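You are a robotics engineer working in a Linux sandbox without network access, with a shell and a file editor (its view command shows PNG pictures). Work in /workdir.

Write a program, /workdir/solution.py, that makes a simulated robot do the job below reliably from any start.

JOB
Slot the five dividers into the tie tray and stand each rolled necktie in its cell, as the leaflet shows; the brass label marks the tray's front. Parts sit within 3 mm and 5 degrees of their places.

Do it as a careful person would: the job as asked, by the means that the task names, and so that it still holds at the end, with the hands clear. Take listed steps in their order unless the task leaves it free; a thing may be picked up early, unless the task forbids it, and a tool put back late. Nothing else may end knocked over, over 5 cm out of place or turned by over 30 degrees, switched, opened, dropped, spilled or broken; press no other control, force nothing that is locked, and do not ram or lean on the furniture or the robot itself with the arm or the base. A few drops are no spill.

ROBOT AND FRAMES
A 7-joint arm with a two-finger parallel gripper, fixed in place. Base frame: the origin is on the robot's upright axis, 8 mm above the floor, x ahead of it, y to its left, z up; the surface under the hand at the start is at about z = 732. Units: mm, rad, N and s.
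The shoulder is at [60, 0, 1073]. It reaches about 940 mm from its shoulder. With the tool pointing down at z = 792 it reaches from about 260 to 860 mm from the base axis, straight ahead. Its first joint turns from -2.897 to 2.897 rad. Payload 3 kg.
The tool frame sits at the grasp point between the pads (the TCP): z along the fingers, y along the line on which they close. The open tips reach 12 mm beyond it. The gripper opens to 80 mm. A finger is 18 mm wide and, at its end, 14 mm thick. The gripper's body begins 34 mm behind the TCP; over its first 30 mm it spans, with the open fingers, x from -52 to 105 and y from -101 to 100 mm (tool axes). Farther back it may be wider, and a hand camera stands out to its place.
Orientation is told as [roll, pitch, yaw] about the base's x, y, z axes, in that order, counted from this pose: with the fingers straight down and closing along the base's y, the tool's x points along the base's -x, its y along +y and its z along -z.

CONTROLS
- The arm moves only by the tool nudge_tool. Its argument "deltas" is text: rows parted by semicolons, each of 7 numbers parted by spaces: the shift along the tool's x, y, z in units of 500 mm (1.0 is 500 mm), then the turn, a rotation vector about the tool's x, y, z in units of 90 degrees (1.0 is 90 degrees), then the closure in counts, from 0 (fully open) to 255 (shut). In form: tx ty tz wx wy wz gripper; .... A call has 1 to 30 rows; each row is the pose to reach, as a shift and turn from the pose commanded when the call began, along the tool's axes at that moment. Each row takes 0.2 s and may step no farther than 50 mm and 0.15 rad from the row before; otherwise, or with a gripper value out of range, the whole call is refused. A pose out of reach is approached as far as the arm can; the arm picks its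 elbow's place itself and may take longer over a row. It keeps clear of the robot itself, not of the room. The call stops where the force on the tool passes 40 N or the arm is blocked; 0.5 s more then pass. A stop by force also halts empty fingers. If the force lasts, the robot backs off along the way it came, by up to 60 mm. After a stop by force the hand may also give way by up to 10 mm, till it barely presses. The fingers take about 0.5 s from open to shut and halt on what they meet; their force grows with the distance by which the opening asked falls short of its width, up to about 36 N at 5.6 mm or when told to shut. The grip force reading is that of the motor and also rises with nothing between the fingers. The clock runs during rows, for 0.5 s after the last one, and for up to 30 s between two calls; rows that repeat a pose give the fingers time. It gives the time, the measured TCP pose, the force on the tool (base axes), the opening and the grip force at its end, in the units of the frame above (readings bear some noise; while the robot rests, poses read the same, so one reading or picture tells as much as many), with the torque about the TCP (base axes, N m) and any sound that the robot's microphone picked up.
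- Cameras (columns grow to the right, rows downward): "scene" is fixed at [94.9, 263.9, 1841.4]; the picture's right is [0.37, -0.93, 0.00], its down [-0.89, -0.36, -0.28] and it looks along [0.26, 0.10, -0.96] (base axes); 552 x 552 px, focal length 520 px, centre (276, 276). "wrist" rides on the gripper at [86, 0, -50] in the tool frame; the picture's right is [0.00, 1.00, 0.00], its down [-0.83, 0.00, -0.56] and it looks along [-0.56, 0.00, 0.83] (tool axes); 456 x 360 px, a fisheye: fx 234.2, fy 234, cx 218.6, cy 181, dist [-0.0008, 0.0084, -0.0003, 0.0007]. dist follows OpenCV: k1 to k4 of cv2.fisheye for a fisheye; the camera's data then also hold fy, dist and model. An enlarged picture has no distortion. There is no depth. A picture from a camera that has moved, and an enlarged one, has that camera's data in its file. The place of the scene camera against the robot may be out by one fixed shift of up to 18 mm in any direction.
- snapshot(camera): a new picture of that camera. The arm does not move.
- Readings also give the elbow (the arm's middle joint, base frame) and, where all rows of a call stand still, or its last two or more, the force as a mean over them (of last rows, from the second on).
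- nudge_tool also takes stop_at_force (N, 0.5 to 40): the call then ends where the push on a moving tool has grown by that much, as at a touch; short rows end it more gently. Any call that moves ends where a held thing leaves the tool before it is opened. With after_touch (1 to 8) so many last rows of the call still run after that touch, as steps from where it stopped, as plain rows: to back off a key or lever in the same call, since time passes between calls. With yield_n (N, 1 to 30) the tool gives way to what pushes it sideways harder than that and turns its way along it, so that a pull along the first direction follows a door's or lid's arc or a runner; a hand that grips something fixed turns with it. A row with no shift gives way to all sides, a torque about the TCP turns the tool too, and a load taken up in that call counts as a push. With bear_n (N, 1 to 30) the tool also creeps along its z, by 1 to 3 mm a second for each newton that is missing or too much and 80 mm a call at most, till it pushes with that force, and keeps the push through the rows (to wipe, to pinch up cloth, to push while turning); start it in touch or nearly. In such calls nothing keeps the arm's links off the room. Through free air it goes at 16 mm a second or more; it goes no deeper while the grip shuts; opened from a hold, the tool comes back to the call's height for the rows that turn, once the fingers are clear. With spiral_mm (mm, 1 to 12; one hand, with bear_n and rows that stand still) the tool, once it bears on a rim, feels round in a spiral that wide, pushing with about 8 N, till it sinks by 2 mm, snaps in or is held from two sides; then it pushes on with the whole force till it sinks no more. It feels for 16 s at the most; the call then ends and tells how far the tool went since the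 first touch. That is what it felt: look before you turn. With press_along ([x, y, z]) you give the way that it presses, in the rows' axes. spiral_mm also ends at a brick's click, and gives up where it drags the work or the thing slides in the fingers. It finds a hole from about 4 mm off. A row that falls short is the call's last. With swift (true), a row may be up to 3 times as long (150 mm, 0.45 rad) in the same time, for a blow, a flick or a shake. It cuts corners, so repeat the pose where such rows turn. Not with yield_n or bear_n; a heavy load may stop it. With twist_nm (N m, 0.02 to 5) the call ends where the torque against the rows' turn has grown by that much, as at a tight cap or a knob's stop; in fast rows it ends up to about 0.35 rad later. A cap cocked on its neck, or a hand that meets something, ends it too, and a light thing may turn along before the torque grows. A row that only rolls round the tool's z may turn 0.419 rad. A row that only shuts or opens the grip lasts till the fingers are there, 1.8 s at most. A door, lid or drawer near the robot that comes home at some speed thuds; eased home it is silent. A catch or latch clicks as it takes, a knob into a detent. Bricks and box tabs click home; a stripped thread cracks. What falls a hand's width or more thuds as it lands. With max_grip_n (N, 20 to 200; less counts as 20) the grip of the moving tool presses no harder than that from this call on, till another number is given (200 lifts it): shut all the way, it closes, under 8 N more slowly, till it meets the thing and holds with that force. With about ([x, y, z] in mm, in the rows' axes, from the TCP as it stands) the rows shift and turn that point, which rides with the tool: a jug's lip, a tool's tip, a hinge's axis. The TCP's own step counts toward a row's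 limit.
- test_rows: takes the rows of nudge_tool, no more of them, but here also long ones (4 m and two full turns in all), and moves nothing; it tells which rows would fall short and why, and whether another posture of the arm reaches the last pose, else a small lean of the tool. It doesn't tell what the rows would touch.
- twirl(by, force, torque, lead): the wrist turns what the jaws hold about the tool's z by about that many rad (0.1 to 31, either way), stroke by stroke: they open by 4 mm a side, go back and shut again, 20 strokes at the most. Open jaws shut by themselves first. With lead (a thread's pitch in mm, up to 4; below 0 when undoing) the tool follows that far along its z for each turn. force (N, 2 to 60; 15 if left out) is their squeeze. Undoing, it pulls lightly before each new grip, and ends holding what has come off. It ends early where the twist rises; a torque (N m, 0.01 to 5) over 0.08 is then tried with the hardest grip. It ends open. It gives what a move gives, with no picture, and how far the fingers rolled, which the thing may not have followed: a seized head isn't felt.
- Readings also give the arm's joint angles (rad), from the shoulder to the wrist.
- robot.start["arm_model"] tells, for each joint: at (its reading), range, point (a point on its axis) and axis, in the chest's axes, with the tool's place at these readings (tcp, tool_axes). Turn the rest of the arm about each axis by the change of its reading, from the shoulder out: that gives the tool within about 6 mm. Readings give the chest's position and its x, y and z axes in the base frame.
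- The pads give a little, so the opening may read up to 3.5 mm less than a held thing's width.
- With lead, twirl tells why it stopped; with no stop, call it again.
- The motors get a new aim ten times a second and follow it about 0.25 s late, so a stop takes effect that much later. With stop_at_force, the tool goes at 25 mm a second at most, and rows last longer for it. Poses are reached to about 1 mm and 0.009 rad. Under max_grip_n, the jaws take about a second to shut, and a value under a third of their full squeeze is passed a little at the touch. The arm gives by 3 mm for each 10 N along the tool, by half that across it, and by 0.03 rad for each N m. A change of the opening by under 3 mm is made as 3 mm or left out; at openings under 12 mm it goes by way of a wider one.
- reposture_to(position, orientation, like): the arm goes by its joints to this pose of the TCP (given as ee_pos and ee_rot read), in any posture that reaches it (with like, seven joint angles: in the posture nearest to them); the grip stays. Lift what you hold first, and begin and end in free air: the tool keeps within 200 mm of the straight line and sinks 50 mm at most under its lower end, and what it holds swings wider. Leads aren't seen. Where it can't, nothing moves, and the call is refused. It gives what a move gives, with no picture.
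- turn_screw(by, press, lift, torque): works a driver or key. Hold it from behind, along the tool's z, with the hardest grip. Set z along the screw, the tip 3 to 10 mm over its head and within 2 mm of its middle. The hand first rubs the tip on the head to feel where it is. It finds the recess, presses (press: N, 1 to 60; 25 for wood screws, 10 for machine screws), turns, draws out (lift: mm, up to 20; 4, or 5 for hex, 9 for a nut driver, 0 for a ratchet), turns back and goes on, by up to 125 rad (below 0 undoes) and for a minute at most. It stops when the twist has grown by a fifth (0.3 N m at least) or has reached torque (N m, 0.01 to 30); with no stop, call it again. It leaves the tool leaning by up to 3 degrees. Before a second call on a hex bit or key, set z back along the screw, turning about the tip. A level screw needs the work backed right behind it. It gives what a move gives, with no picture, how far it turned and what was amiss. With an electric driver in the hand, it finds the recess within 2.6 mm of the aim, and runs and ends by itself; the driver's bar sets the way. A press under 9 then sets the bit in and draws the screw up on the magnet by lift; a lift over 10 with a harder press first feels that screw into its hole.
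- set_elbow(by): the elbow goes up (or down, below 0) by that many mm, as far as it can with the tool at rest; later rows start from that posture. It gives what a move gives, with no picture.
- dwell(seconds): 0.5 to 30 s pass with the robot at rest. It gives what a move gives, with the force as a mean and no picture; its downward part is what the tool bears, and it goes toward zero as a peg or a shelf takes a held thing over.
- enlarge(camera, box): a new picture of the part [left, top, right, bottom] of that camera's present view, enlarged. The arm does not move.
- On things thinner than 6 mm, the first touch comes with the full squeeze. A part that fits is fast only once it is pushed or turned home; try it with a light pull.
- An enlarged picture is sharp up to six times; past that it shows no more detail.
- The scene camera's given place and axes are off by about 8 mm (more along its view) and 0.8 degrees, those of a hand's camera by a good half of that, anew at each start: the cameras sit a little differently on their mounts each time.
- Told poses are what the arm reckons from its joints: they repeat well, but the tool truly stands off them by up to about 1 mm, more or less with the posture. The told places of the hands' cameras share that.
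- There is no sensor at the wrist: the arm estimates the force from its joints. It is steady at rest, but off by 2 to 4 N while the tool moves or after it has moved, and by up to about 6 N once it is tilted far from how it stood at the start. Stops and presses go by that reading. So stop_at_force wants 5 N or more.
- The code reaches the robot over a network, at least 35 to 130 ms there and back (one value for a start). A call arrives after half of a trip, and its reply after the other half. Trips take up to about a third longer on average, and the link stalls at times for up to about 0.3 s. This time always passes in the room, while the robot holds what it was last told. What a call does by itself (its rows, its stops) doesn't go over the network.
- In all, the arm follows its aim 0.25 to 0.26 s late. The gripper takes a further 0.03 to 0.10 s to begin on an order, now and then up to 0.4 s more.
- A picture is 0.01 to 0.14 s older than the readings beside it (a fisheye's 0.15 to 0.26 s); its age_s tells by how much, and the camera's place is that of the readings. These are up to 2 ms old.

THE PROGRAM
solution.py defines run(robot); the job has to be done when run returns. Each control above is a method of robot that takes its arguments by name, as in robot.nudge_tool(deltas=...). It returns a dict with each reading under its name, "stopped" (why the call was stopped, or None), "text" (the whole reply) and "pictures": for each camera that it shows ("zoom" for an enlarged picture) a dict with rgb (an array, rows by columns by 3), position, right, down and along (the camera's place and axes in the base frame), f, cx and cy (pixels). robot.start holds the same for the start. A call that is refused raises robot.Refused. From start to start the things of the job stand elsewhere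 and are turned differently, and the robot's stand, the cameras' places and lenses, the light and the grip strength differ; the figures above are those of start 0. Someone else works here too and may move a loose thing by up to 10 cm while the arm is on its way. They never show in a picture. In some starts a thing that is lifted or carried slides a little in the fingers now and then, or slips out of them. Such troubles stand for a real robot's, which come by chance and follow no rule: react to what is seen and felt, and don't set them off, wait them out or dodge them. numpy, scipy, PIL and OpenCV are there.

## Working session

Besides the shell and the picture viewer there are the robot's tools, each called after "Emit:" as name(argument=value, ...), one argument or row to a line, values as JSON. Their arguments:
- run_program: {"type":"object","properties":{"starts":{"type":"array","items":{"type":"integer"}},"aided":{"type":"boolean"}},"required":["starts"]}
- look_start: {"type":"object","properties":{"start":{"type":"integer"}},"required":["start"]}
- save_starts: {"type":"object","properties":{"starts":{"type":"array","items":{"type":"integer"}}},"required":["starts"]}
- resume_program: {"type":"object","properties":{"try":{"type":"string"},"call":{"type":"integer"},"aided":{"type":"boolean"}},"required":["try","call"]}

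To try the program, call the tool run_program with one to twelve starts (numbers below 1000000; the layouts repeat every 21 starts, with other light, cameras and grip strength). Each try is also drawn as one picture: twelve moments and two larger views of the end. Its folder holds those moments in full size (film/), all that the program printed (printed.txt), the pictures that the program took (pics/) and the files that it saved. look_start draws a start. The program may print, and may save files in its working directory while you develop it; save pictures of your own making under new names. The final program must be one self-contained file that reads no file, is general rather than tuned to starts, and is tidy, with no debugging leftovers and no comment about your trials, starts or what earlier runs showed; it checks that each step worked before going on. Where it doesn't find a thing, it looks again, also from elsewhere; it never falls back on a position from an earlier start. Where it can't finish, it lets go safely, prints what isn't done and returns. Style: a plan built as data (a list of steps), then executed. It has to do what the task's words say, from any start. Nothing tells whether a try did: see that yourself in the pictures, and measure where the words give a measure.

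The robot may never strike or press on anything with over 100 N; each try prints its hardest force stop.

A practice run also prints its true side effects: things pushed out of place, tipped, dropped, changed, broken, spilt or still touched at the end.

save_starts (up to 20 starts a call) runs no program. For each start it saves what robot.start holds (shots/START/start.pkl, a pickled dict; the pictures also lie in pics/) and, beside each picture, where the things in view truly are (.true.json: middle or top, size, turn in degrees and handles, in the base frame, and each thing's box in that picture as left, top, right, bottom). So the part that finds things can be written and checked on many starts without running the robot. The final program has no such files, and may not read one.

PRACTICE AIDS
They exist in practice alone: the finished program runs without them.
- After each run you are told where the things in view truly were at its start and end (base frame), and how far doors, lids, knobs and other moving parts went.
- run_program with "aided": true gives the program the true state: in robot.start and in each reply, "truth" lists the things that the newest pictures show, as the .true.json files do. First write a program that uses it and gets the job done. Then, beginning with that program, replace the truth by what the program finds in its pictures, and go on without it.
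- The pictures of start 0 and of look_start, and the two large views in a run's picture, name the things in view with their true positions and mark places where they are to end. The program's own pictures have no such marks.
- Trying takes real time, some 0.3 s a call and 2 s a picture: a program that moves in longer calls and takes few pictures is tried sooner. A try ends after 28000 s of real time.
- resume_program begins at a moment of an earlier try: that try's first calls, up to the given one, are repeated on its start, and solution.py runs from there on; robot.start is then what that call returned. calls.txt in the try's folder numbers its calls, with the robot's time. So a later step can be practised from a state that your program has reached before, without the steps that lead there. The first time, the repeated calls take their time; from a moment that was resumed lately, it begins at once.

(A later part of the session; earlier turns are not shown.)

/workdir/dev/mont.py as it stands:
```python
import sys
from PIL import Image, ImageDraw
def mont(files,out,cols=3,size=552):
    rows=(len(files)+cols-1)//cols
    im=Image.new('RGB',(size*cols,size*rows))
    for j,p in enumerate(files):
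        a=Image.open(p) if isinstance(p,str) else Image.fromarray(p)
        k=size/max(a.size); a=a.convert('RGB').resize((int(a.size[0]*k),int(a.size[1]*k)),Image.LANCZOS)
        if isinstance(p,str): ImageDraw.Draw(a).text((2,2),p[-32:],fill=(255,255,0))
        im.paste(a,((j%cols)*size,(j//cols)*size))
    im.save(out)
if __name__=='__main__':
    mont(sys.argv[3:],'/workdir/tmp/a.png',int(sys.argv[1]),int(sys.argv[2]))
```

```bash
cd /workdir; cat dev/p7_job.py
```

```text
# ---------------------------------------------------------------- grips and motions

CARRY = 78.0                                # a carried part's height over the table, clear of the ties
END_TO_GRIP = 81.5                          # a held divider's near end stays in the camera's view
FACE_OPENING, EDGE_OPENING, TIE_OPENING = 26.0, 44.0, 64.0
CAGE = 14.0                                 # an opening in which a divider stands loose but cannot fall
IN_PADS = np.array([1, 0, 1, 0, 1, 0])      # the shifts and turns that closing pads do not square up
ROLL = 0.3

# A divider goes in leaning, so that one lower edge finds the slots: first its near end, which is drawn
# against wall and rib, then its far end. Rows: gap of the near end from its wall; that end's shift
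# toward the rib and height over the rim; the same for the far end; the lean.
OVER_SLOTS = (2.2, 0.3, 8.0, 0.0, 16.0, ROLL)
INTO_SLOTS = [(2.2, 0.3, -2.0, 0.0, 6.0, ROLL),
              (-1.0, 3.0, -3.5, 0.0, 4.0, ROLL),
              (-1.5, 2.8, -3.5, 0.0, -2.0, ROLL),
              (-1.5, 2.8, -3.5, 3.0, -3.5, ROLL),
              (-1.2, 3.4, -6.0, 3.6, -6.0, 0.0),
              (-1.0, 3.4, -12.0, 3.6, -12.0, 0.0)]
HOME = (-1.0, 3.4, -33.0, 3.6, -33.0, 0.0)

# A fallen divider is laid across the tray's rim. There the leaning hand closes on it step by step: one pad
# stops its lower edge and the other slips under it and tips it up. Rows: the hand's lean, the opening,
# the stopping pad's distance from that edge, and how far its tip reaches past the edge.
RIM_STANDS = [turn(z=flip) @ shift(x, 0, RIM) @ turn(z=np.pi / 2)
              for x in (12, -24, -56, -75.5, -96) for flip in (0, np.pi)]
LYING = shift(0, -2, 2) @ turn(x=np.pi / 2)
TIPPING = [(0, 60, 14, 8), (0, 38, 3, 8), (0.58, 38, 4.5, 3), (0.58, 33, 2, 6), (0.58, 29.5, 2, 6),
           (0.58, 26, 2, 5.5), (0.58, 22.5, 2, 5), (0.58, 19, 2, 4), (0.58, 15.5, 2, 3.5), (0.58, 12, 3, 3)]

# Grips on a divider that cannot be taken as usual, the best first: the hand's roll across it and its lean along it.
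SQUARE_STYLES = [(0, 0), (0, 0.3), (0, -0.3)]
DIVIDER_STYLES = SQUARE_STYLES + [(0.25, 0), (0.5, 0), (0.4, 0.3), (0, 0.6), (0.4, 0.6)]

# Grips on a tie, the best first: the hand's angle to the tie's axis, the TCP's distance from that axis
# and below the tie's top, and for some a roll across the pads, which tips the tie a little.
TIE_STYLES = [(0, 0, 12), (0.2, 0, 12), (0.4, 0, 12), (0.6, 0, 11), (-0.2, 0, 12), (-0.4, 0, 12),
              (0.75, 3, 9), (0.8, 9, 7), (0.8, 14, 6), (0.8, 16, 4), (0.8, 19, 4), (1.05, 6, 22), (1.05, 13, 22),
              (1.57, 8, 30), (-1.57, 8, 30), (1.57, 20, 30), (-1.57, 20, 30), (2.1, 6, 38), (2.62, 0, 48),
              *[(lean, 0, 10, roll) for roll in (0.15, -0.15, 0.3, -0.3) for lean in (0, 0.2, -0.2, 0.4, -0.4)]]


def divider_grip(divider):
    return shift(END_TO_GRIP - divider.length / 2, 0, DIVIDER_HEIGHT - 8) @ DOWN


def divider_grips(divider, roll, lean):
    """Sets of grips all along a divider, the deepest first, each with the width that it holds."""
    marks = np.linspace(-1, 1, 11) * (divider.length / 2 - 12)
    turns = [turn(x=way) @ turn(z=flip) for way in {roll, -roll} for flip in (0, np.pi)]
    tips = 12 * np.cos(lean) + 9.5 * abs(np.sin(lean))
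    for depth in (18, 10):
        yield 4, [shift(x, 0, DIVIDER_HEIGHT) @ way @ shift(z=tips - depth) @ turn(y=lean) @ DOWN
                  for x in marks for way in turns]
    for depth in (5, 3, 1.3):
        yield 32, [shift(x, 0, DIVIDER_HEIGHT / 2) @ turn(x=-np.pi / 2) @ way
                   @ shift(z=tips - depth - 16 * np.sin(roll)) @ turn(y=lean) @ DOWN for x in marks for way in turns]


def slotting_pose(divider, side, stage):
    """The divider's pose at a stage of going in, in the frame of its final place."""
    gap, near_y, near_z, far_y, far_z, roll = stage
    length = divider.length
    return (shift(gap - length / 2 - 0.5, side * near_y, DIVIDER_HEIGHT + near_z)
            @ turn(z=side * (far_y - near_y) / length) @ turn(y=(near_z - far_z) / length)
            @ turn(x=-side * roll) @ shift(length / 2, -2 * side, 0))


def tipping_hand(stage, flip):
    """The hand's pose at a stage of tipping a divider up, in the frame of its stand."""
    lean, opening, gap, past = stage
    return shift(0, -2, 4) @ turn(x=lean) @ shift(0, gap - opening / 2, 12 - past) @ turn(z=flip) @ DOWN


def tie_grips(lean, back, depth, roll=0.0):
    return [turn(z=angle) @ shift(back * np.sign(lean), 0, -depth) @ turn(x=roll) @ turn(y=lean) @ DOWN
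            for angle in np.arange(96) * np.pi / 48]


# ---------------------------------------------------------------- the steps of the job

class Job(Bench):

    def __init__(self, robot):
        super().__init__(robot)
        self.homes = {}                     # where the tray or the rack stood before it was drawn near
        self.grip_views = []                # spots on the held part, with their pictures as it was taken

    def survey(self):
        self.rests.update({divider: ("rack", divider.in_rack) for divider in DIVIDERS})
        self.find_tray()
        self.find_leaflet()
        self.calibrate_camera()
        self.find_leaflet()
        self.find_rack()
        self.find_ties()
        self.find_front()
        self.known_table = spatial.Delaunay([box.pose[:2, 3] for box in self.obstacles()])

    # ------------------------------------------------------------ handling any part

    def above(self, pose, height=HOVER):
        return shift(z=self.table + height - pose[2, 3]) @ pose

    def choose_grip(self, grips, opening, need, places, *skip):
        """The grip that leaves the hand room at all places and turns it least; None if none has the room needed."""
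        grips = [grip for grip in grips
                 if all((place @ grip)[2, 2] < -0.3 and in_reach(place @ grip, 0.03) for place in places)]
        if not grips:
            return None
        hands = [[place @ grip for grip in grips] for place in places]
        rooms = np.min([self.room(poses, opening, *skip) for poses in hands], axis=0)
        polar = np.array([[to_polar(pose) for pose in poses] for poses in hands])
        effort = (0.5 * np.abs(polar[..., 5]) + 6 * norm(polar[..., 3:5])).sum(0)
        effort += 0.01 * norm(np.array(grips)[:, :3, 3])
        merit = np.where(rooms > need, np.minimum(rooms, 9) - effort, -np.inf)
        return grips[merit.argmax()] if rooms.max() > need else None

    def lower(self, goal, slack):
        """Goes down to the goal, slowly over the last stretch, where a touch ends the move too."""
        self.move(shift(z=slack) @ goal, pace=5, stop_at_force=10)
        self.arm.line(goal, pace=1, free=False, stop_at_force=7)
        self.check_move()

    def close_on(self, part, pose, grip, width):
        for opening in (width + 5, 0):
            self.arm.jaws(opening)
        if abs(self.arm.width - width) > 2 + 0.15 * width:
            raise Trouble(f"the {part.name} is not between the fingers")
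        held = step_pose(pose_step(inv(self.arm.pose) @ pose @ grip) * IN_PADS) @ inv(grip)
        self.rests[part] = "hand", held
        self.sure_tails.discard(part)
        spots = [held] if part in TIES else [held @ shift(x - part.length / 2, 0, DIVIDER_HEIGHT) for x in (58, 4)]
        self.grip_views = [(spot, self.look_at_grip(spot)) for spot in spots]
        log("held", part.name, self.arm.width, off(self, part, self.pose_of(part))); maybe_slide(self)  #dev

    def look_at_grip(self, spot):
        half = 26 if self.held in TIES else 8
        return self.arm.look(apply(self.arm.pose @ spot, square_grid(half, half)))

    def has_slid(self, spots=2):
        compare = tie_has_slid if self.held in TIES else divider_has_slid
        return any(compare(view, self.look_at_grip(spot), spot) for spot, view in self.grip_views[:spots])

    def at_carry_height(self, hand):
        lowest = self.held.box.at(hand @ self.rests[self.held][1]).skin(300)[:, 2].min()
        return shift(z=max(self.table + CARRY - lowest, 0)) @ hand

    def lift(self):
        start, end = self.arm.aim, self.at_carry_height(self.arm.aim)
        if end[2, 3] > start[2, 3] + 3:
            gently = [shift(z=rise) @ start for rise in (2, 5, 9, 15) if start[2, 3] + rise < end[2, 3]]
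            self.move(*gently, end, pace=15)

    def hand_for(self, pose):
        """The hand pose that puts the held part in a pose of the tray's frame."""
        return self.frames["tray"] @ pose @ inv(self.rests[self.held][1])

    def ease(self, pose, opening):
        """Rates how well the hand can put its part in a pose of the tray's frame."""
        return in_reach(self.hand_for(pose), 0.15), min(self.room([self.hand_for(pose)], opening)[0], 5)

    def carry_over_tray(self, pose):
        self.lift()
        self.travel(self.at_carry_height(self.hand_for(pose)))
        self.sight("tray")

    def release(self, holder, pose):
        self.rests[self.held] = holder, pose
        self.arm.jaws(self.arm.width + 12)
        self.move(self.above(self.arm.aim), pace=15)

    def shove(self, name, way):
        """Hooks the shut fingers behind an edge of the tray or the rack, and slides it some 30 mm about that way."""
        frame, shape = self.frames[name], SHAPES[name] + self.contents(name, TIES)
        pulls = [shift(*apply(turn(z=swerve), [*19 * unit(way), 0])) for swerve in (0, -0.35, 0.35, -0.7, 0.7)]
        rooms = clearance([pull @ pull @ frame for pull in pulls], np.concatenate([box.skin(10) for box in shape]),
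                          self.obstacles(name, *self.parts_in(name)))
        pull = pulls[np.minimum(rooms, 12).argmax()]
        edges = [point for box in shape for point in box.top().skin(25)
                 if point[2] > 15 and norm(point - box.pose[:3, 3]) < 0.7 * box.half.max()]
        hooks = [inv(frame) @ inv(pull) @ frame @ shift(*point) @ turn(z=flip) @ DOWN
                 for point in edges for flip in np.arange(4) * np.pi / 2]
        hook = self.choose_grip(hooks, 0, 3, [frame])
        if hook is None:
            raise Trouble(f"the fingers find no hold to slide the {name}")
        log("shove", name, S(hook), rooms)  #dev
        self.arm.jaws(0)
        self.travel(self.above(frame @ hook))
        self.move(frame @ hook, pull @ pull @ frame @ hook, pace=5, stop_at_force=15)
        free = shift(*-0.3 * pull[:3, 3]) @ self.arm.aim
        self.move(free, self.above(free), pace=15)
        self.find_again(name)

    def draw_near(self, name, is_near):
        """Slides the tray or the rack toward the robot for as long as it is too far off."""
        for _ in range(8):
            if self.held or is_near():
                return
            self.homes.setdefault(name, self.frames[name])
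            self.shove(name, SHOULDER[:2] - self.frames[name][:2, 3])
        raise Trouble(f"the {name} cannot be drawn within reach")

    def cells_are_near(self):
        return all(reach_left(self.frames["tray"] @ tie.in_tray @ shift(z=-12) @ DOWN) > 5
                   for tie in TIES if self.holder(tie) != "tray")

    def put_rack_back(self):
        for _ in range(8):
            way = (self.homes.get("rack", self.frames["rack"]) - self.frames["rack"])[:2, 3]
            if norm(way) < 18:
                return
            self.shove("rack", way)
        raise Trouble("the rack is not back in its place")

    # ------------------------------------------------------------ dividers

    def grasp_in_rack(self, divider):
        """Takes a divider near the end that is toward the robot; one too far off for that is fetched with any grip."""
        grip = divider_grip(divider)
        ways = [way for way in (np.eye(4), turn(z=np.pi)) if in_reach(self.pose_of(divider) @ way @ grip, 0.2)]
        way = max(ways, key=lambda way: reach_left(self.pose_of(divider) @ way @ grip), default=None)
        if way is None or reach_left(self.pose_of(divider) @ way @ grip) < 7:
            self.travel(*self.vantages(self.frames["rack"][:3, 3], 250))
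            self.sight("rack")
            self.draw_near("rack", lambda: self.any_grip(divider, SQUARE_STYLES))
            self.grasp_anyhow(divider)
            self.renew_grip(divider)
            return
        self.arm.opening = FACE_OPENING
        self.travel(self.above(self.pose_of(divider) @ way @ grip))
        self.sight("rack")
        pose = self.sight_end(divider, self.pose_of(divider) @ way, 10, 45)
        self.move(shift(z=28) @ pose @ grip)
        self.move(pose @ grip, pace=5, stop_at_force=10)
        self.close_on(divider, pose, grip, 4)

    def free_stands(self, divider):
        """The stands on the rim at which a divider's ends touch nothing."""
        skin = np.concatenate([divider.box.at(way @ divider.on_stand).skin(10) for way in (LYING, np.eye(4))])
        rooms = clearance(self.frames["tray"] @ np.array(RIM_STANDS), skin, self.obstacles("tray", "rack", *DIVIDERS))
        return [stand for stand, room in zip(RIM_STANDS, rooms) if room >= min(rooms.max(), 12)]

    def tipping_places(self, divider):
        """The stands on the rim, each with a turn of the hand, at which there is room to tip a divider up."""
        for stand, flip in itertools.product(self.free_stands(divider), (0, np.pi)):
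            hands = [self.frames["tray"] @ stand @ tipping_hand(stage, flip) for stage in TIPPING]
            if all(in_reach(hand, 0.15) and self.room([hand], stage[1], divider)[0] > 1
                   for hand, stage in zip(hands, TIPPING)):
                yield stand, flip

    def any_grip(self, divider, styles):
        """A divider's pose, the best grip that the hand has room for, its opening and its width; or None."""
        pose = self.pose_of(divider)
        pose = pose @ turn(z=np.pi * (pose[2, 1] < 0))
        flat = [shift(z=6) @ self.frames["tray"] @ stand @ LYING @ divider.on_stand
                for stand, _ in self.tipping_places(divider)]
        for width, grips in (grips for style in styles for grips in divider_grips(divider, *style)):
            opening = FACE_OPENING if width == 4 else EDGE_OPENING
            for places in [[pose]] if width == 4 else [[pose, place] for place in flat]:
                grip = self.choose_grip(grips, opening, -0.5, places, divider)
                if grip is not None:
                    log("any grip", width, S(grip), self.room([pose @ grip], opening, divider))  #dev
                    return pose, grip, opening, width
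        return None

    def grasp_anyhow(self, divider):
        choice = self.any_grip(divider, DIVIDER_STYLES)
        if choice is None:
            raise Trouble(f"the hand has no room to take the {divider.name}")
        pose, grip, self.arm.opening, width = choice
        self.travel(self.above(pose @ grip @ shift(z=-20)))
        self.move(pose @ grip @ shift(z=-20), pace=10)
        self.move(pose @ grip @ shift(z=-4), pace=3, stop_at_force=10)
        self.arm.line(pose @ grip @ shift(z=2.5), pace=0.6, free=False, stop_at_force=6)
< truncated lines 276-285 >
...lf.lower(shift(z=4) @ self.hand_for(flat), 6)
        self.release("loose", self.frames["tray"] @ flat)
        hands = [self.frames["tray"] @ stand @ tipping_hand(stage, flip) for stage in TIPPING]
        self.travel(self.above(hands[0]))
        self.move(shift(z=30) @ hands[0], pace=10)
        for hand, (_, opening, _, _) in zip(hands, TIPPING):
            self.arm.opening = opening
            self.move(hand, pace=3, stop_at_force=12)
            keep("tip", self.arm.window((-.7, -.6), (.7, .7)))  #dev
        grip = inv(divider.on_stand) @ shift(z=12) @ turn(z=flip) @ DOWN
        self.close_on(divider, self.arm.pose @ inv(grip), grip, 4)

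    def stand_divider_on_rim(self, divider):
        """Stands a divider that is held by its faces across the rim."""
        held = self.rests[divider][1]
        grip = inv(held @ turn(z=np.pi * (held[0, 0] > 0)))
        self.rests[divider] = "hand", inv(step_pose(pose_step(grip @ DOWN) * IN_PADS) @ DOWN)
        stands = [stand @ divider.on_stand @ turn(z=flip) for stand in self.free_stands(divider) for flip in (0, np.pi)]
        stand = max(stands, key=lambda stand: self.ease(stand, CAGE))
        self.carry_over_tray(stand)
        self.lower(self.hand_for(stand), 25)
        return stand

    def renew_grip(self, divider):
        """Takes a held divider anew as it stands on the rim: squarely, and at the right distance from its end."""
        if self.arm.width > CAGE:
            self.tip_divider_up(divider)
        stand = self.stand_divider_on_rim(divider)
        pose, grip = self.frames["tray"] @ stand, divider_grip(divider)
        self.rests[divider] = "loose", pose
        self.arm.jaws(CAGE)
        for span in (16, 8, 4):
            pose = self.sight_end(divider, pose, span, -8, pace=3, stop_at_force=12)
        self.move(pose @ grip, pace=3)
        self.close_on(divider, pose, grip, 4)

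    def insert_divider(self, divider):
        def pose(flip, side, stage):
            return divider.in_tray @ turn(z=flip) @ slotting_pose(divider, side, stage)

        def merit(way):
            hands = [self.hand_for(pose(*way, stage)) for stage in (OVER_SLOTS, INTO_SLOTS[3], HOME)]
            return (all(in_reach(hand, 0.15) for hand in hands),
                    min(self.room(hands, 4, *DIVIDERS).min(), 11) - 3 * abs(to_polar(hands[0])[5]))

        way = max(itertools.product((0, np.pi), (-1, 1)), key=merit)
        self.carry_over_tray(shift(z=85) @ pose(*way, HOME))
        if self.has_slid():
            raise Trouble(f"the {divider.name} has slid in the fingers")
        self.move(self.hand_for(pose(*way, OVER_SLOTS)), pace=10)
        self.move(*[self.hand_for(pose(*way, stage)) for stage in INTO_SLOTS], pace=1, free=False, stop_at_force=20)
        self.move(shift(z=2.5) @ self.hand_for(pose(*way, HOME)), pace=3, free=False, stop_at_force=20)
        self.arm.line(self.hand_for(pose(*way, HOME)), pace=1, free=False, stop_at_force=10)
        if self.has_slid(spots=1):
            raise Trouble(f"the {divider.name} has slid in the fingers")
        self.release("tray", divider.in_tray)
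        self.sight("tray")

    def check_divider(self, divider):
        """Makes sure that both ends of a divider are in their slots."""
        spin = to_polar(self.arm.aim)[5]
        self.travel(*self.vantages(self.box_of(divider).pose[:3, 3], 250, [spin, 0], 0.45, 0.1))
        self.sight("tray")
        for flip in (0, np.pi):
            end = self.pose_of(divider) @ turn(z=flip) @ shift(-divider.length / 2, 0, DIVIDER_HEIGHT)
            view = self.arm.look(apply(end, square_grid(20, 20)))
            found, contrast = find_end(view, end, 4, divider.tone)
            log("check end", contrast, S(inv(end) @ found)[:2]); keep("end", view, end, found)  #dev
            if contrast < 0.1 or norm((found - end)[:3, 3]) > 2.5:
                self.lose(divider)
                raise Trouble(f"the {divider.name} does not sit in its slots")

    def slot_divider(self, divider):
        self.draw_near("tray", self.cells_are_near)
        if self.holder(divider) == "loose":
            self.grasp_anyhow(divider)
        if self.holder(divider) == "hand":
            self.renew_grip(divider)
        if self.holder(divider) == "rack":
            self.grasp_in_rack(divider)
        if self.holder(divider) == "hand":
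            self.insert_divider(divider)
        self.check_divider(divider)

    # ------------------------------------------------------------ ties

    def grip_for(self, tie, *skip):
        """The best grip that the hand has room for, if possible one that also suits the tie's cell."""
        here, cell = self.pose_of(tie), self.frames["tray"] @ tie.in_tray
        for style, places in [(TIE_STYLES[0], [here, cell])] + [(style, [here]) for style in TIE_STYLES]:
            grip = self.choose_grip(tie_grips(*style), TIE_OPENING, 1.5, places, tie, *skip)
            if grip is not None:
                log("style", style, len(places))  #dev
                return grip
        return None

    def make_room(self, tie):
        """Moves the tie that is most in the way of taking this one."""
        others = [other for other in self.parts_in("table") if other is not tie]
        grip = self.grip_for(tie, *others)
        if grip is None:
            raise Trouble(f"the hand cannot get at the {tie.name}")
        hand, skin = self.pose_of(tie) @ grip, hand_skin(TIE_OPENING)
        for other in sorted(others, key=lambda other: clearance([hand], skin, [self.box_of(other)])[0]):
            if self.grip_for(other) is not None:
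                self.grasp_tie(other)
                self.park_tie(other)
                return

    def grasp_tie(self, tie):
        self.arm.opening = TIE_OPENING
        self.travel(self.above(self.pose_of(tie) @ self.grip_for(tie), 120))
        found = self.examine_tie(self.pose_of(tie))
        if found:
            self.note_tie(tie, self.holder(tie), found)
        elif self.holder(tie) == "table":
            self.lose(tie)
        moved = self.new_ties(self.arm.window(*WIDE[0]), [self.pose_of(other) for other in TIES if other in self.rests])
        if moved or tie not in self.rests:
            self.find_ties(*moved)
            return
        pose, grip = self.pose_of(tie), self.grip_for(tie)
        if grip is None:
            raise Trouble(f"the hand has no room to take the {tie.name}")
        if norm(pose_step(inv(self.arm.aim) @ pose @ grip)[3:]) > 0.3:
            self.travel(self.above(pose @ grip, 120))
        self.move(shift(z=36) @ pose @ grip)
        self.move(pose @ grip, pace=5, stop_at_force=10)
        self.close_on(tie, pose, grip, 2 * TIE_RADIUS)

    def free_spots(self, near):
        """Points on the table with room round them, the handiest first."""
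        grid = apply(shift(*near[:2], self.table + 15), square_grid(600, 15)).reshape(-1, 3)
        radius = norm(grid[:, :2] - SHOULDER[:2])
        grid = grid[(self.known_table.find_simplex(grid[:, :2]) >= 0) & (radius > 380) & (radius < 760)]
        things = self.obstacles() + [Box((-142, -108, 0), (142, 108, RIM), self.frames["tray"]),
                                     Box((-82, -118, 0), (82, 118, RIM), self.frames["rack"])]
        gap = np.min([box.distance(grid) for box in things], axis=0)
        grid, gap = grid[gap > 42], gap[gap > 42]
        return grid[np.argsort(norm(grid - near) - 6 * np.minimum(gap, 70)), :2]

    def park_tie(self, tie):
        """Stands the held tie on a free spot or, if the grip forbids that, lays it there, top to the robot."""
        held = self.rests[tie][1]
        lean = np.arctan2(held[0, 2], -held[2, 2])
        stands = -0.55 < lean < 1.2
        tilt = lean if stands else lean - np.sign(lean) * np.pi / 2
        spins = np.arange(-1.4, 3.2, 0.35) if stands else np.array([0, -0.5, 0.5, -1, 1]) + np.pi * (lean < 0)
        spins = sorted(spins, key=lambda spin: abs(spin - to_polar(self.arm.aim)[5]))
        self.lift()
        for spot in self.free_spots(self.arm.aim[:3, 3]):
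            middle = np.r_[spot, self.table + (TIE_HEIGHT / 2 if stands else TIE_RADIUS)]
            hands = [turn(z=bearing(spot) + spin) @ turn(y=tilt) @ DOWN for spin in spins]
            hands = [shift(*middle - (hand @ held @ tie.box.pose)[:3, 3]) @ hand for hand in hands]
            for hand, room in zip(hands, self.room(hands, TIE_OPENING)):
                if room > 3 and in_reach(hand, 0.15) and self.try_travel(self.at_carry_height(hand)):
                    log("park", lean, to_polar(hand), room)  #dev
                    self.move(shift(z=40) @ hand, pace=10)
                    self.lower(shift(z=-3) @ hand, 18)
                    self.release(*self.settle(tie, hand @ held))
                    return
        raise Trouble(f"there is no free spot for the {tie.name}")

    def seat_tie(self, tie):
        """Stands the held tie in its cell, or parks it for a better grip."""
        hand = self.hand_for(tie.in_tray)
        if hand[2, 2] < -0.995 and in_reach(hand) and self.room([hand], TIE_OPENING)[0] > 0.5:
            self.carry_over_tray(tie.in_tray)
            if not self.has_slid():
                self.lower(self.hand_for(tie.in_tray), 3)
                self.release("tray", tie.in_tray)
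                return
        self.park_tie(tie)

    def check_tie(self, tie, distance, angle):
        """Looks at a tie in its cell; if it is off by more than that, it counts as loose again."""
        found = self.examine_tie(self.pose_of(tie))
        if not found:
            self.lose(tie)
            raise Trouble(f"the {tie.name} does not stand in its cell")
        miss = pose_step(inv(self.pose_of(tie)) @ found.pose)
        log("SEAT", S(inv(self.pose_of(tie)) @ found.pose), found.tail_is_sure)  #dev
        if norm(miss[:3]) > distance or norm(miss[3:]) > (angle if found.tail_is_sure else 0.22):
            self.note_tie(tie, "loose", found)
        return self.holder(tie) == "tray"

    def stand_tie(self, tie):
        if self.held not in (None, tie):
            self.park_tie(self.held)
        for _ in range(12):
            self.draw_near("tray", self.cells_are_near)
            if self.holder(tie) is None:
                self.find_stray(tie)
            elif self.holder(tie) == "hand":
                self.seat_tie(tie)
            elif self.holder(tie) != "tray" and self.grip_for(tie) is None:
                self.make_room(tie)
            elif self.holder(tie) != "tray":
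                self.grasp_tie(tie)
            else:
                if norm((self.arm.aim - self.pose_of(tie))[:2, 3]) > 20:
                    self.travel(*self.vantages(self.pose_of(tie)[:3, 3], 180))
                self.sight("tray")
                if self.check_tie(tie, 1.8, 0.07):
                    return
        raise Trouble(f"the {tie.name} did not come to stand in its cell")

    # ------------------------------------------------------------ finishing and mishaps

    def inspect(self):
        """Looks at all ties from the tray's back, where their tails show best, and puts right any that is off."""
        spins = yaw_of(self.frames["tray"]) - np.pi / 2 - self.ahead + np.array([0, -0.4, 0.4, -0.8, 0.8, np.pi])
        for angle in (0.054, 0.07, 0.08):
            for tie in TIES:
                if self.holder(tie) != "tray":
                    self.stand_tie(tie)
            self.travel(*self.vantages(apply(self.frames["tray"], [0, 0, RIM]), 280, spins, 0.1, 0.4))
            self.sight("tray")
            if all([self.check_tie(tie, 2.5, angle) for tie in TIES]):
                return
        raise Trouble("not all ties stand as they should")

    def withdraw(self):
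        self.travel(from_polar(self.ahead, 450, self.table + 300))

    def get_clear(self):
        """Notes whether the hand has lost its part, and raises it."""
        if self.held:
            self.arm.jaws(0)
            if self.arm.width < 1.5:
                log("LOST", self.held.name, S(self.arm.pose)[:3])  #dev
                self.lose(self.held)
        if not self.held:
            self.arm.jaws(max(self.arm.opening, min(self.arm.width + 12, TIE_OPENING)))
        if self.arm.aim[2, 3] < self.table + HOVER - 5:
            self.move(self.above(self.arm.aim), pace=5, stop_at_force=20)

    def regroup(self):
        """After a mishap: finds everything anew that may have been moved or have fallen."""
        self.get_clear()
        if self.known_table is None:
            return
        for part in [] if self.held else self.parts_in("loose"):
            self.lose(part)
        save_state(self)  #dev
        self.find_again("tray")
        if any(self.holder(divider) != "tray" for divider in DIVIDERS):
            self.find_again("rack")
        self.find_ties()
        for part in self.parts_in(None):
            if part in self.last_seen:
                self.find_stray(part)

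    def give_up(self):
        """Puts down what the hand holds and takes the hand away."""
        self.get_clear()
        part = self.held
        if part in TIES:
            self.park_tie(part)
        elif part:
            place = RIM_STANDS[0] @ (LYING if self.arm.width > CAGE else np.eye(4)) @ part.on_stand
            place = max((place, turn(z=np.pi) @ place), key=lambda place: in_reach(self.hand_for(place)))
            self.travel(self.at_carry_height(self.hand_for(place)))
            self.lower(self.hand_for(place), 25)
            self.release("loose", self.frames["tray"] @ place)
        self.withdraw()


PLAN = [("look over the table", Job.survey, ()),
        *[(f"slot in the {divider.name}", Job.slot_divider, (divider,)) for divider in DIVIDERS[:-1]],
        ("put the rack back if it was drawn near", Job.put_rack_back, ()),
        (f"slot in the {DIVIDERS[-1].name}", Job.slot_divider, (DIVIDERS[-1],)),
        *[(f"stand the {tie.name} in its cell", Job.stand_tie, (tie,)) for tie in TIES],
        ("check the filled tray", Job.inspect, ()),
        ("take the hand away", Job.withdraw, ())]
ATTEMPTS = 6
FAILED_FITS = (ValueError, LookupError, cv2.error)      # what a picture that shows too little may lead to


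def carry_out(job, title, action, arguments):
    """Tries a step until it has worked; False if it never does."""
    for attempt in range(ATTEMPTS):
        try:
            if attempt:
                job.regroup()
            action(job, *arguments)
            return True
        except (Trouble, job.arm.robot.Refused, *FAILED_FITS) as trouble:
            log("TROUBLE", trouble); trouble = str(trouble)[:75]  #dev
            print(f"{title}: {trouble}")
    return False


def run(robot):
    job = Job(robot)
    STATE["job"] = job  #dev
    for number, step in enumerate(PLAN):
        log("==", step[0])  #dev
        if not carry_out(job, *step):
            carry_out(job, "let go", Job.give_up, ())
            print("Not done:", "; ".join(title for title, _, _ in PLAN[number:]))
            return
    print("Done.")
```

View /workdir/runs/035_start354/film.png

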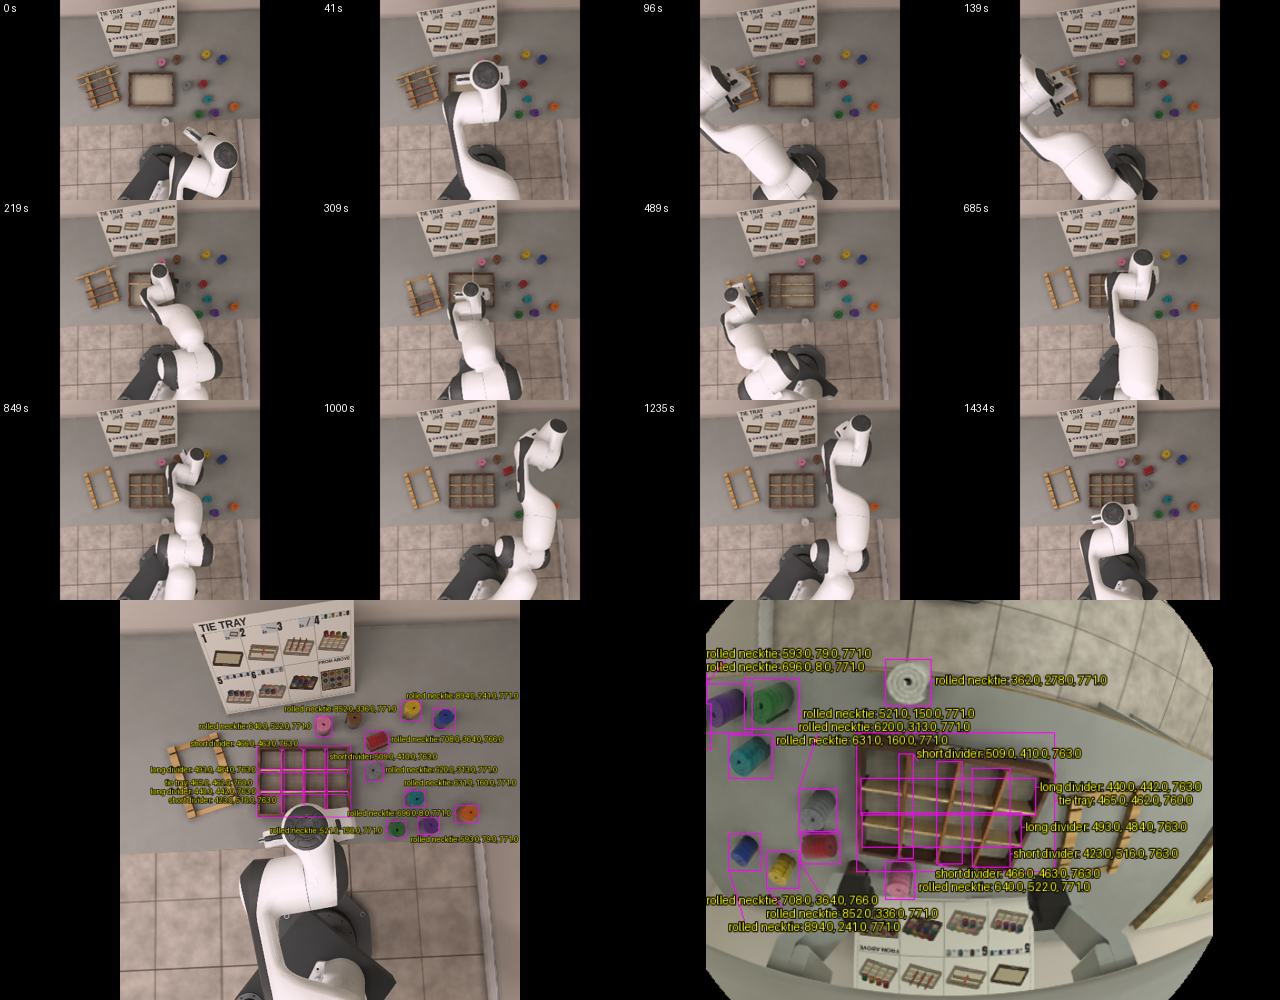

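```bash
cd /workdir; cat dev/ds.py; sed -n 1,140p dev/p6_bench.py
```

```text
import glob,pickle,sys,time
sys.path.insert(0,'/workdir/dev')
from mont import mont
for _f in sorted(glob.glob('/workdir/dev/p[0-9]*.py')): exec(compile(open(_f).read(),_f,'exec'))
FILES=sorted(['/workdir/runs/008_start105/data.pkl']+glob.glob('/workdir/runs/009*/data.pkl')+glob.glob('/workdir/runs/010*/data.pkl'),key=lambda f:f.split('start')[1])
def load(f):
    d=pickle.load(open(f,'rb')); d['id']=int(f.split('start')[1].split('/')[0])
    d['V']={k:[View(p,np.eye(4),p['tool'],[] if p['tool'] is None else [b.at(p['tool']) for b in hand_boxes(p['width'])[:5]]) for p in v] for k,v in d['views'].items()}
    t=d['truth'][0]; d['z']=t['foot_top_z'][0]
    d['tray']=shift(*t['centre'][:2],d['z'])@turn(z=np.radians(t['yaw']))
    dv=[t for t in d['truth'] if 'divider' in t['name']]
    d['rack']=shift(*np.mean([t['centre'][:2] for t in dv],0),d['z'])@turn(z=np.radians(dv[0]['yaw']))
    return d
def u8(a): return np.clip(a,0,255).astype(np.uint8)
np.set_printoptions(precision=2,suppress=True,linewidth=200)
def draw(view,boxes,others=(),tone=None,reach=1.5,k=2,spacing=4.):
    im=cv2.resize(u8(view.rgb),None,fx=k,fy=k,interpolation=cv2.INTER_CUBIC)
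    p,o,d,n=measure_outline(view,boxes,others,reach,tone,spacing)
    for q,e,s in zip((view.project(p)+.5)*k-.5,d,n):
        cv2.circle(im,tuple(int(x*16) for x in q),20,(0,255,0) if abs(e)<.3+2*s else (255,0,0),-1,cv2.LINE_AA,4)
    return im
def cal(d):
    tray,corr,m=calibrate(d['V']['tray'],d['tray'])
    for k,vs in d['V'].items():
        for v in vs:
            if v.tool is not None: v.pose=v.told@corr
    d['fit']=tray; d['corr']=corr; return m
def loadc(f):
    if isinstance(f,int): f=[g for g in FILES if f'start{f}/' in g][0]
    d=load(f); d['fit'],d['corr']=pickle.load(open('/workdir/dev/cal.pkl','rb'))[d['id']]
    for vs in d['V'].values():
        for v in vs:
            if v.tool is not None: v.pose=v.told@d['corr']
    return d
def unview(x):
    if not(isinstance(x,dict) and 'rgb' in x): return x
    v=View.__new__(View); v.__dict__.update(x,blurred={}); v.rgb=v.rgb.astype(np.float32); v.blinds=[Box(-h,h,p) for h,p in x['blinds']]; return v
def kept(f): return [tuple(unview(x) for x in k) for k in pickle.load(open(f,'rb'))]
def S(p): return pose_step(p)*[1,1,1,1e3,1e3,1e3]
def mosaic(views,frame,half,cell):
    acc=0;w=0
    for v in views:
        im,ok,_=v.flatten(frame,half,cell); acc=acc+im*ok[...,None]; w=w+ok[...,None]
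    return acc/np.maximum(w,1)
def log(*a): print(*a)
def keep(*a): pass
def S(p): return (pose_step(p) * [1, 1, 1, 57.3, 57.3, 57.3]).round(1)
def job_of(f):
    d, arm, rests, tints, seen, points = pickle.load(open(f,'rb'))
    parts = {p.name: p for p in DIVIDERS + TIES}; back = lambda d: {parts[k]: v for k, v in d.items()}
    job = Job.__new__(Job); job.__dict__.update(d, rests=back(rests), tints=back(tints), last_seen=back(seen), grip_views=[], sure_tails=set(), known_table=spatial.Delaunay(points))
    job.arm = Arm.__new__(Arm); job.arm.__dict__.update(arm)
    return job
def P(s): return step_pose(np.array(s,float)/[1,1,1,57.3,57.3,57.3])
def drawtie(v,pose):
    im=u8(v.rgb).copy(); a=np.linspace(0,6.283,40)
    for z,c in((0,(0,255,0)),(-60,(255,0,0))): cv2.polylines(im,[np.int32(v.project(apply(pose,np.c_[23*np.cos(a),23*np.sin(a),0*a+z]))*16)],False,c,1,cv2.LINE_AA,4)
    return im
def pics_of(r):
    return dict(zip([int(l.split()[0]) for l in open(r+'/calls.txt') if 'enlarge' in l],sorted([f[:-4] for f in glob.glob(r+'/pics/*_zoom.png')],key=lambda f:int(f.split('/')[-1].split('_')[0]))))
# ---------------------------------------------------------------- knowing where things are

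ROUGH_TABLE = 735.0                         # only for the first looks; the tray then gives the height
HOVER = 135.0                               # height of the TCP over the table between two places
WIDE = [((-0.85, -0.95), (0.85, 0.75))]
SURVEY_STOPS = [(-0.4, 430), (-0.4, 730), (-0.85, 730), (-0.95, 430), (0.1, 380), (0.05, 700),
                (0.55, 730), (0.7, 400), (-0.2, 600), (-0.65, 600), (-1.3, 560)]
HALVES = [((-1.0, -0.75), (0.12, 0.37)), ((-0.12, -0.75), (1.0, 0.37))]

SHAPES = {"tray": WALLS, "rack": RACK, "leaflet": [LEAFLET]}

Sighting = collections.namedtuple("Sighting", "pose tint tail_is_sure")


class Bench:
    """Keeps track of the things on the table and moves the hand among them."""

    def __init__(self, robot):
        self.arm = Arm(robot)
        self.table = ROUGH_TABLE
        self.frames = {"table": np.eye(4), "loose": np.eye(4)}
        self.rests = {}                     # part -> (the frame that holds it or "hand", its pose there)
        self.last_seen = {}                 # part -> where it was when it went missing
        self.tints = {part: part.tint for part in DIVIDERS + TIES}
        self.sure_tails = set()             # the ties whose turn is known from the tail's better side
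        self.table_colour = None
        self.known_table = None             # the area within which things stood at first
        scene = robot.start["pictures"]["scene"]
        self.ahead = bearing(scene["position"] + np.multiply(
            scene["along"], (ROUGH_TABLE - scene["position"][2]) / scene["along"][2]))

    def holder(self, part):
        return self.rests.get(part, [None])[0]

    def parts_in(self, holder):
        return [part for part in DIVIDERS + TIES if self.holder(part) == holder]

    @property
    def held(self):
        return next(iter(self.parts_in("hand")), None)

    def pose_of(self, part):
        holder, pose = self.rests[part]
        return (self.arm.pose if holder == "hand" else self.frames[holder]) @ pose

    def box_of(self, part):
        return part.box.at(self.pose_of(part))

    def lose(self, part):
        self.last_seen[part] = self.box_of(part).pose[:2, 3]
        del self.rests[part]

    def contents(self, holder, skip=()):
        return [part.box.at(self.rests[part][1]) for part in self.parts_in(holder) if part not in skip]

    def obstacles(self, *skip):
        boxes = []
        for name, frame in self.frames.items():
            boxes += placed(([] if name in skip else SHAPES.get(name, [])) + self.contents(name, skip), frame)
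        return boxes

    def screens(self, *skip):
        """Everything that may hide something from the camera."""
        return self.obstacles(*skip) + placed(self.contents("hand", skip), self.arm.pose)

    def room(self, poses, opening, *skip):
        """For each pose, how far hand and wrist stay from the table and the things on it."""
        ground = Box((-2000, -2000, 0), (2000, 2000, self.table))
        floor = Box((-INNER[0], -INNER[1], 0), (*INNER, FLOOR), self.frames["tray"])
        wrists = np.array([wrist_of(pose)[2] for pose in poses]) - self.table - TIE_HEIGHT - WRIST_RADIUS
        return np.minimum(clearance(poses, hand_skin(round(opening)), self.obstacles(*skip) + [ground, floor]), wrists)

    # ------------------------------------------------------------ moving

    def route(self, goal):
        """A clear way to the goal, drawn in or raised where need be; None if there is none."""
        here, load = self.arm.aim, [box.skin(10) for box in self.contents("hand")]
        skin = np.concatenate([hand_skin(round(max(self.arm.width, self.arm.opening)))] + load)
        obstacles = self.obstacles()
        ends = clearance([here, goal], skin, obstacles)
        if not in_reach(goal) or ends[1] < 0.5:
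            return None
        for inward, upward in ((0, 0), (0, 30), (60, 0), (60, 40), (160, 50), (300, 200)):
            stops = [here]
            for end in (here, goal) if inward + upward else ():
                polar = to_polar(end)
                polar[1:3] = max(polar[1] - inward, min(polar[1], 380)), polar[2] + upward
                stops.append(from_polar(*polar))
            poses = [pose for one, other in zip(stops, stops[1:] + [goal]) for pose in arc(one, other)]
            if (min(map(reach_left, poses)) > 0 and clearance(poses, skin, obstacles).min() > min(18, ends.min() - 2)
                    and self.arm.can_follow(poses)):
                return poses + [goal] * 2
        return None

    def try_travel(self, *goals):
        """Goes to the first of the goals that can be reached; False if there is none."""
        self.arm.raise_elbow()
        poses = next(filter(None, map(self.route, goals)), None)
        self.check_move(poses and self.arm.send(poses))
        return poses is not None

    def travel(self, *goals):
        if not self.try_travel(*goals):
            raise Trouble("there is no clear way for the hand")

    def move(self, *goals, **options):
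        self.check_move(self.arm.line(*goals, **options))

    def check_move(self, stopped=None):
        if self.held and self.arm.width < 1.5:
            raise Trouble(f"the {self.held.name} has slipped out of the fingers")
        if stopped:
            raise Trouble(f"the hand was stopped ({stopped})")

    def vantages(self, target, height, spins=(0.0,), lean=0.25, slant=0.2):
        """Hand poses from which the camera sees the target from that height, the best first."""
        for inward, spin in itertools.product((0, 50, 100, 160, -70, 240), spins):
            heading = turn(z=bearing(target) + spin)
            hand = heading @ turn(y=lean) @ DOWN
            eye = target + apply(heading, [-height * np.tan(slant), 0, height + abs(inward) / 2])
            eye -= apply(turn(z=bearing(target)), [inward, 0, 0])
            pose = shift(*eye - apply(hand, self.arm.mount[:3, 3])) @ hand
            if in_reach(pose) and self.room([pose], FULL_OPEN)[0] > 20:
                yield pose

    # ------------------------------------------------------------ finding things

    def sweep(self, stops, windows=WIDE, height=335, lean=0.25):
        """Wide pictures from above everything, at pairs of bearing (from straight ahead) and radius."""
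        for angle, radius in stops:
            hand = from_polar(self.ahead + angle, radius, self.table + height, 0, lean - 0.15 * (radius > 690))
            if self.try_travel(hand):
                for window in windows:
                    yield self.arm.window(*window)

    def find_tray(self):
        for view in self.sweep([(0, 480), (0.3, 600), (-0.3, 600), (0.6, 450), (-0.6, 450)]):
            pose, _ = find_shape(view, WALLS, self.table, DARK)
            pose, _ = search_outline(view, WALLS, pose, (8, 8, 20, 0.03), (2, 2, 5, 0.015), DARK)
            pose, share = fit_outline([view], WALLS, pose, [5, 5, 10, 0, 0, 0.03], DARK)
```

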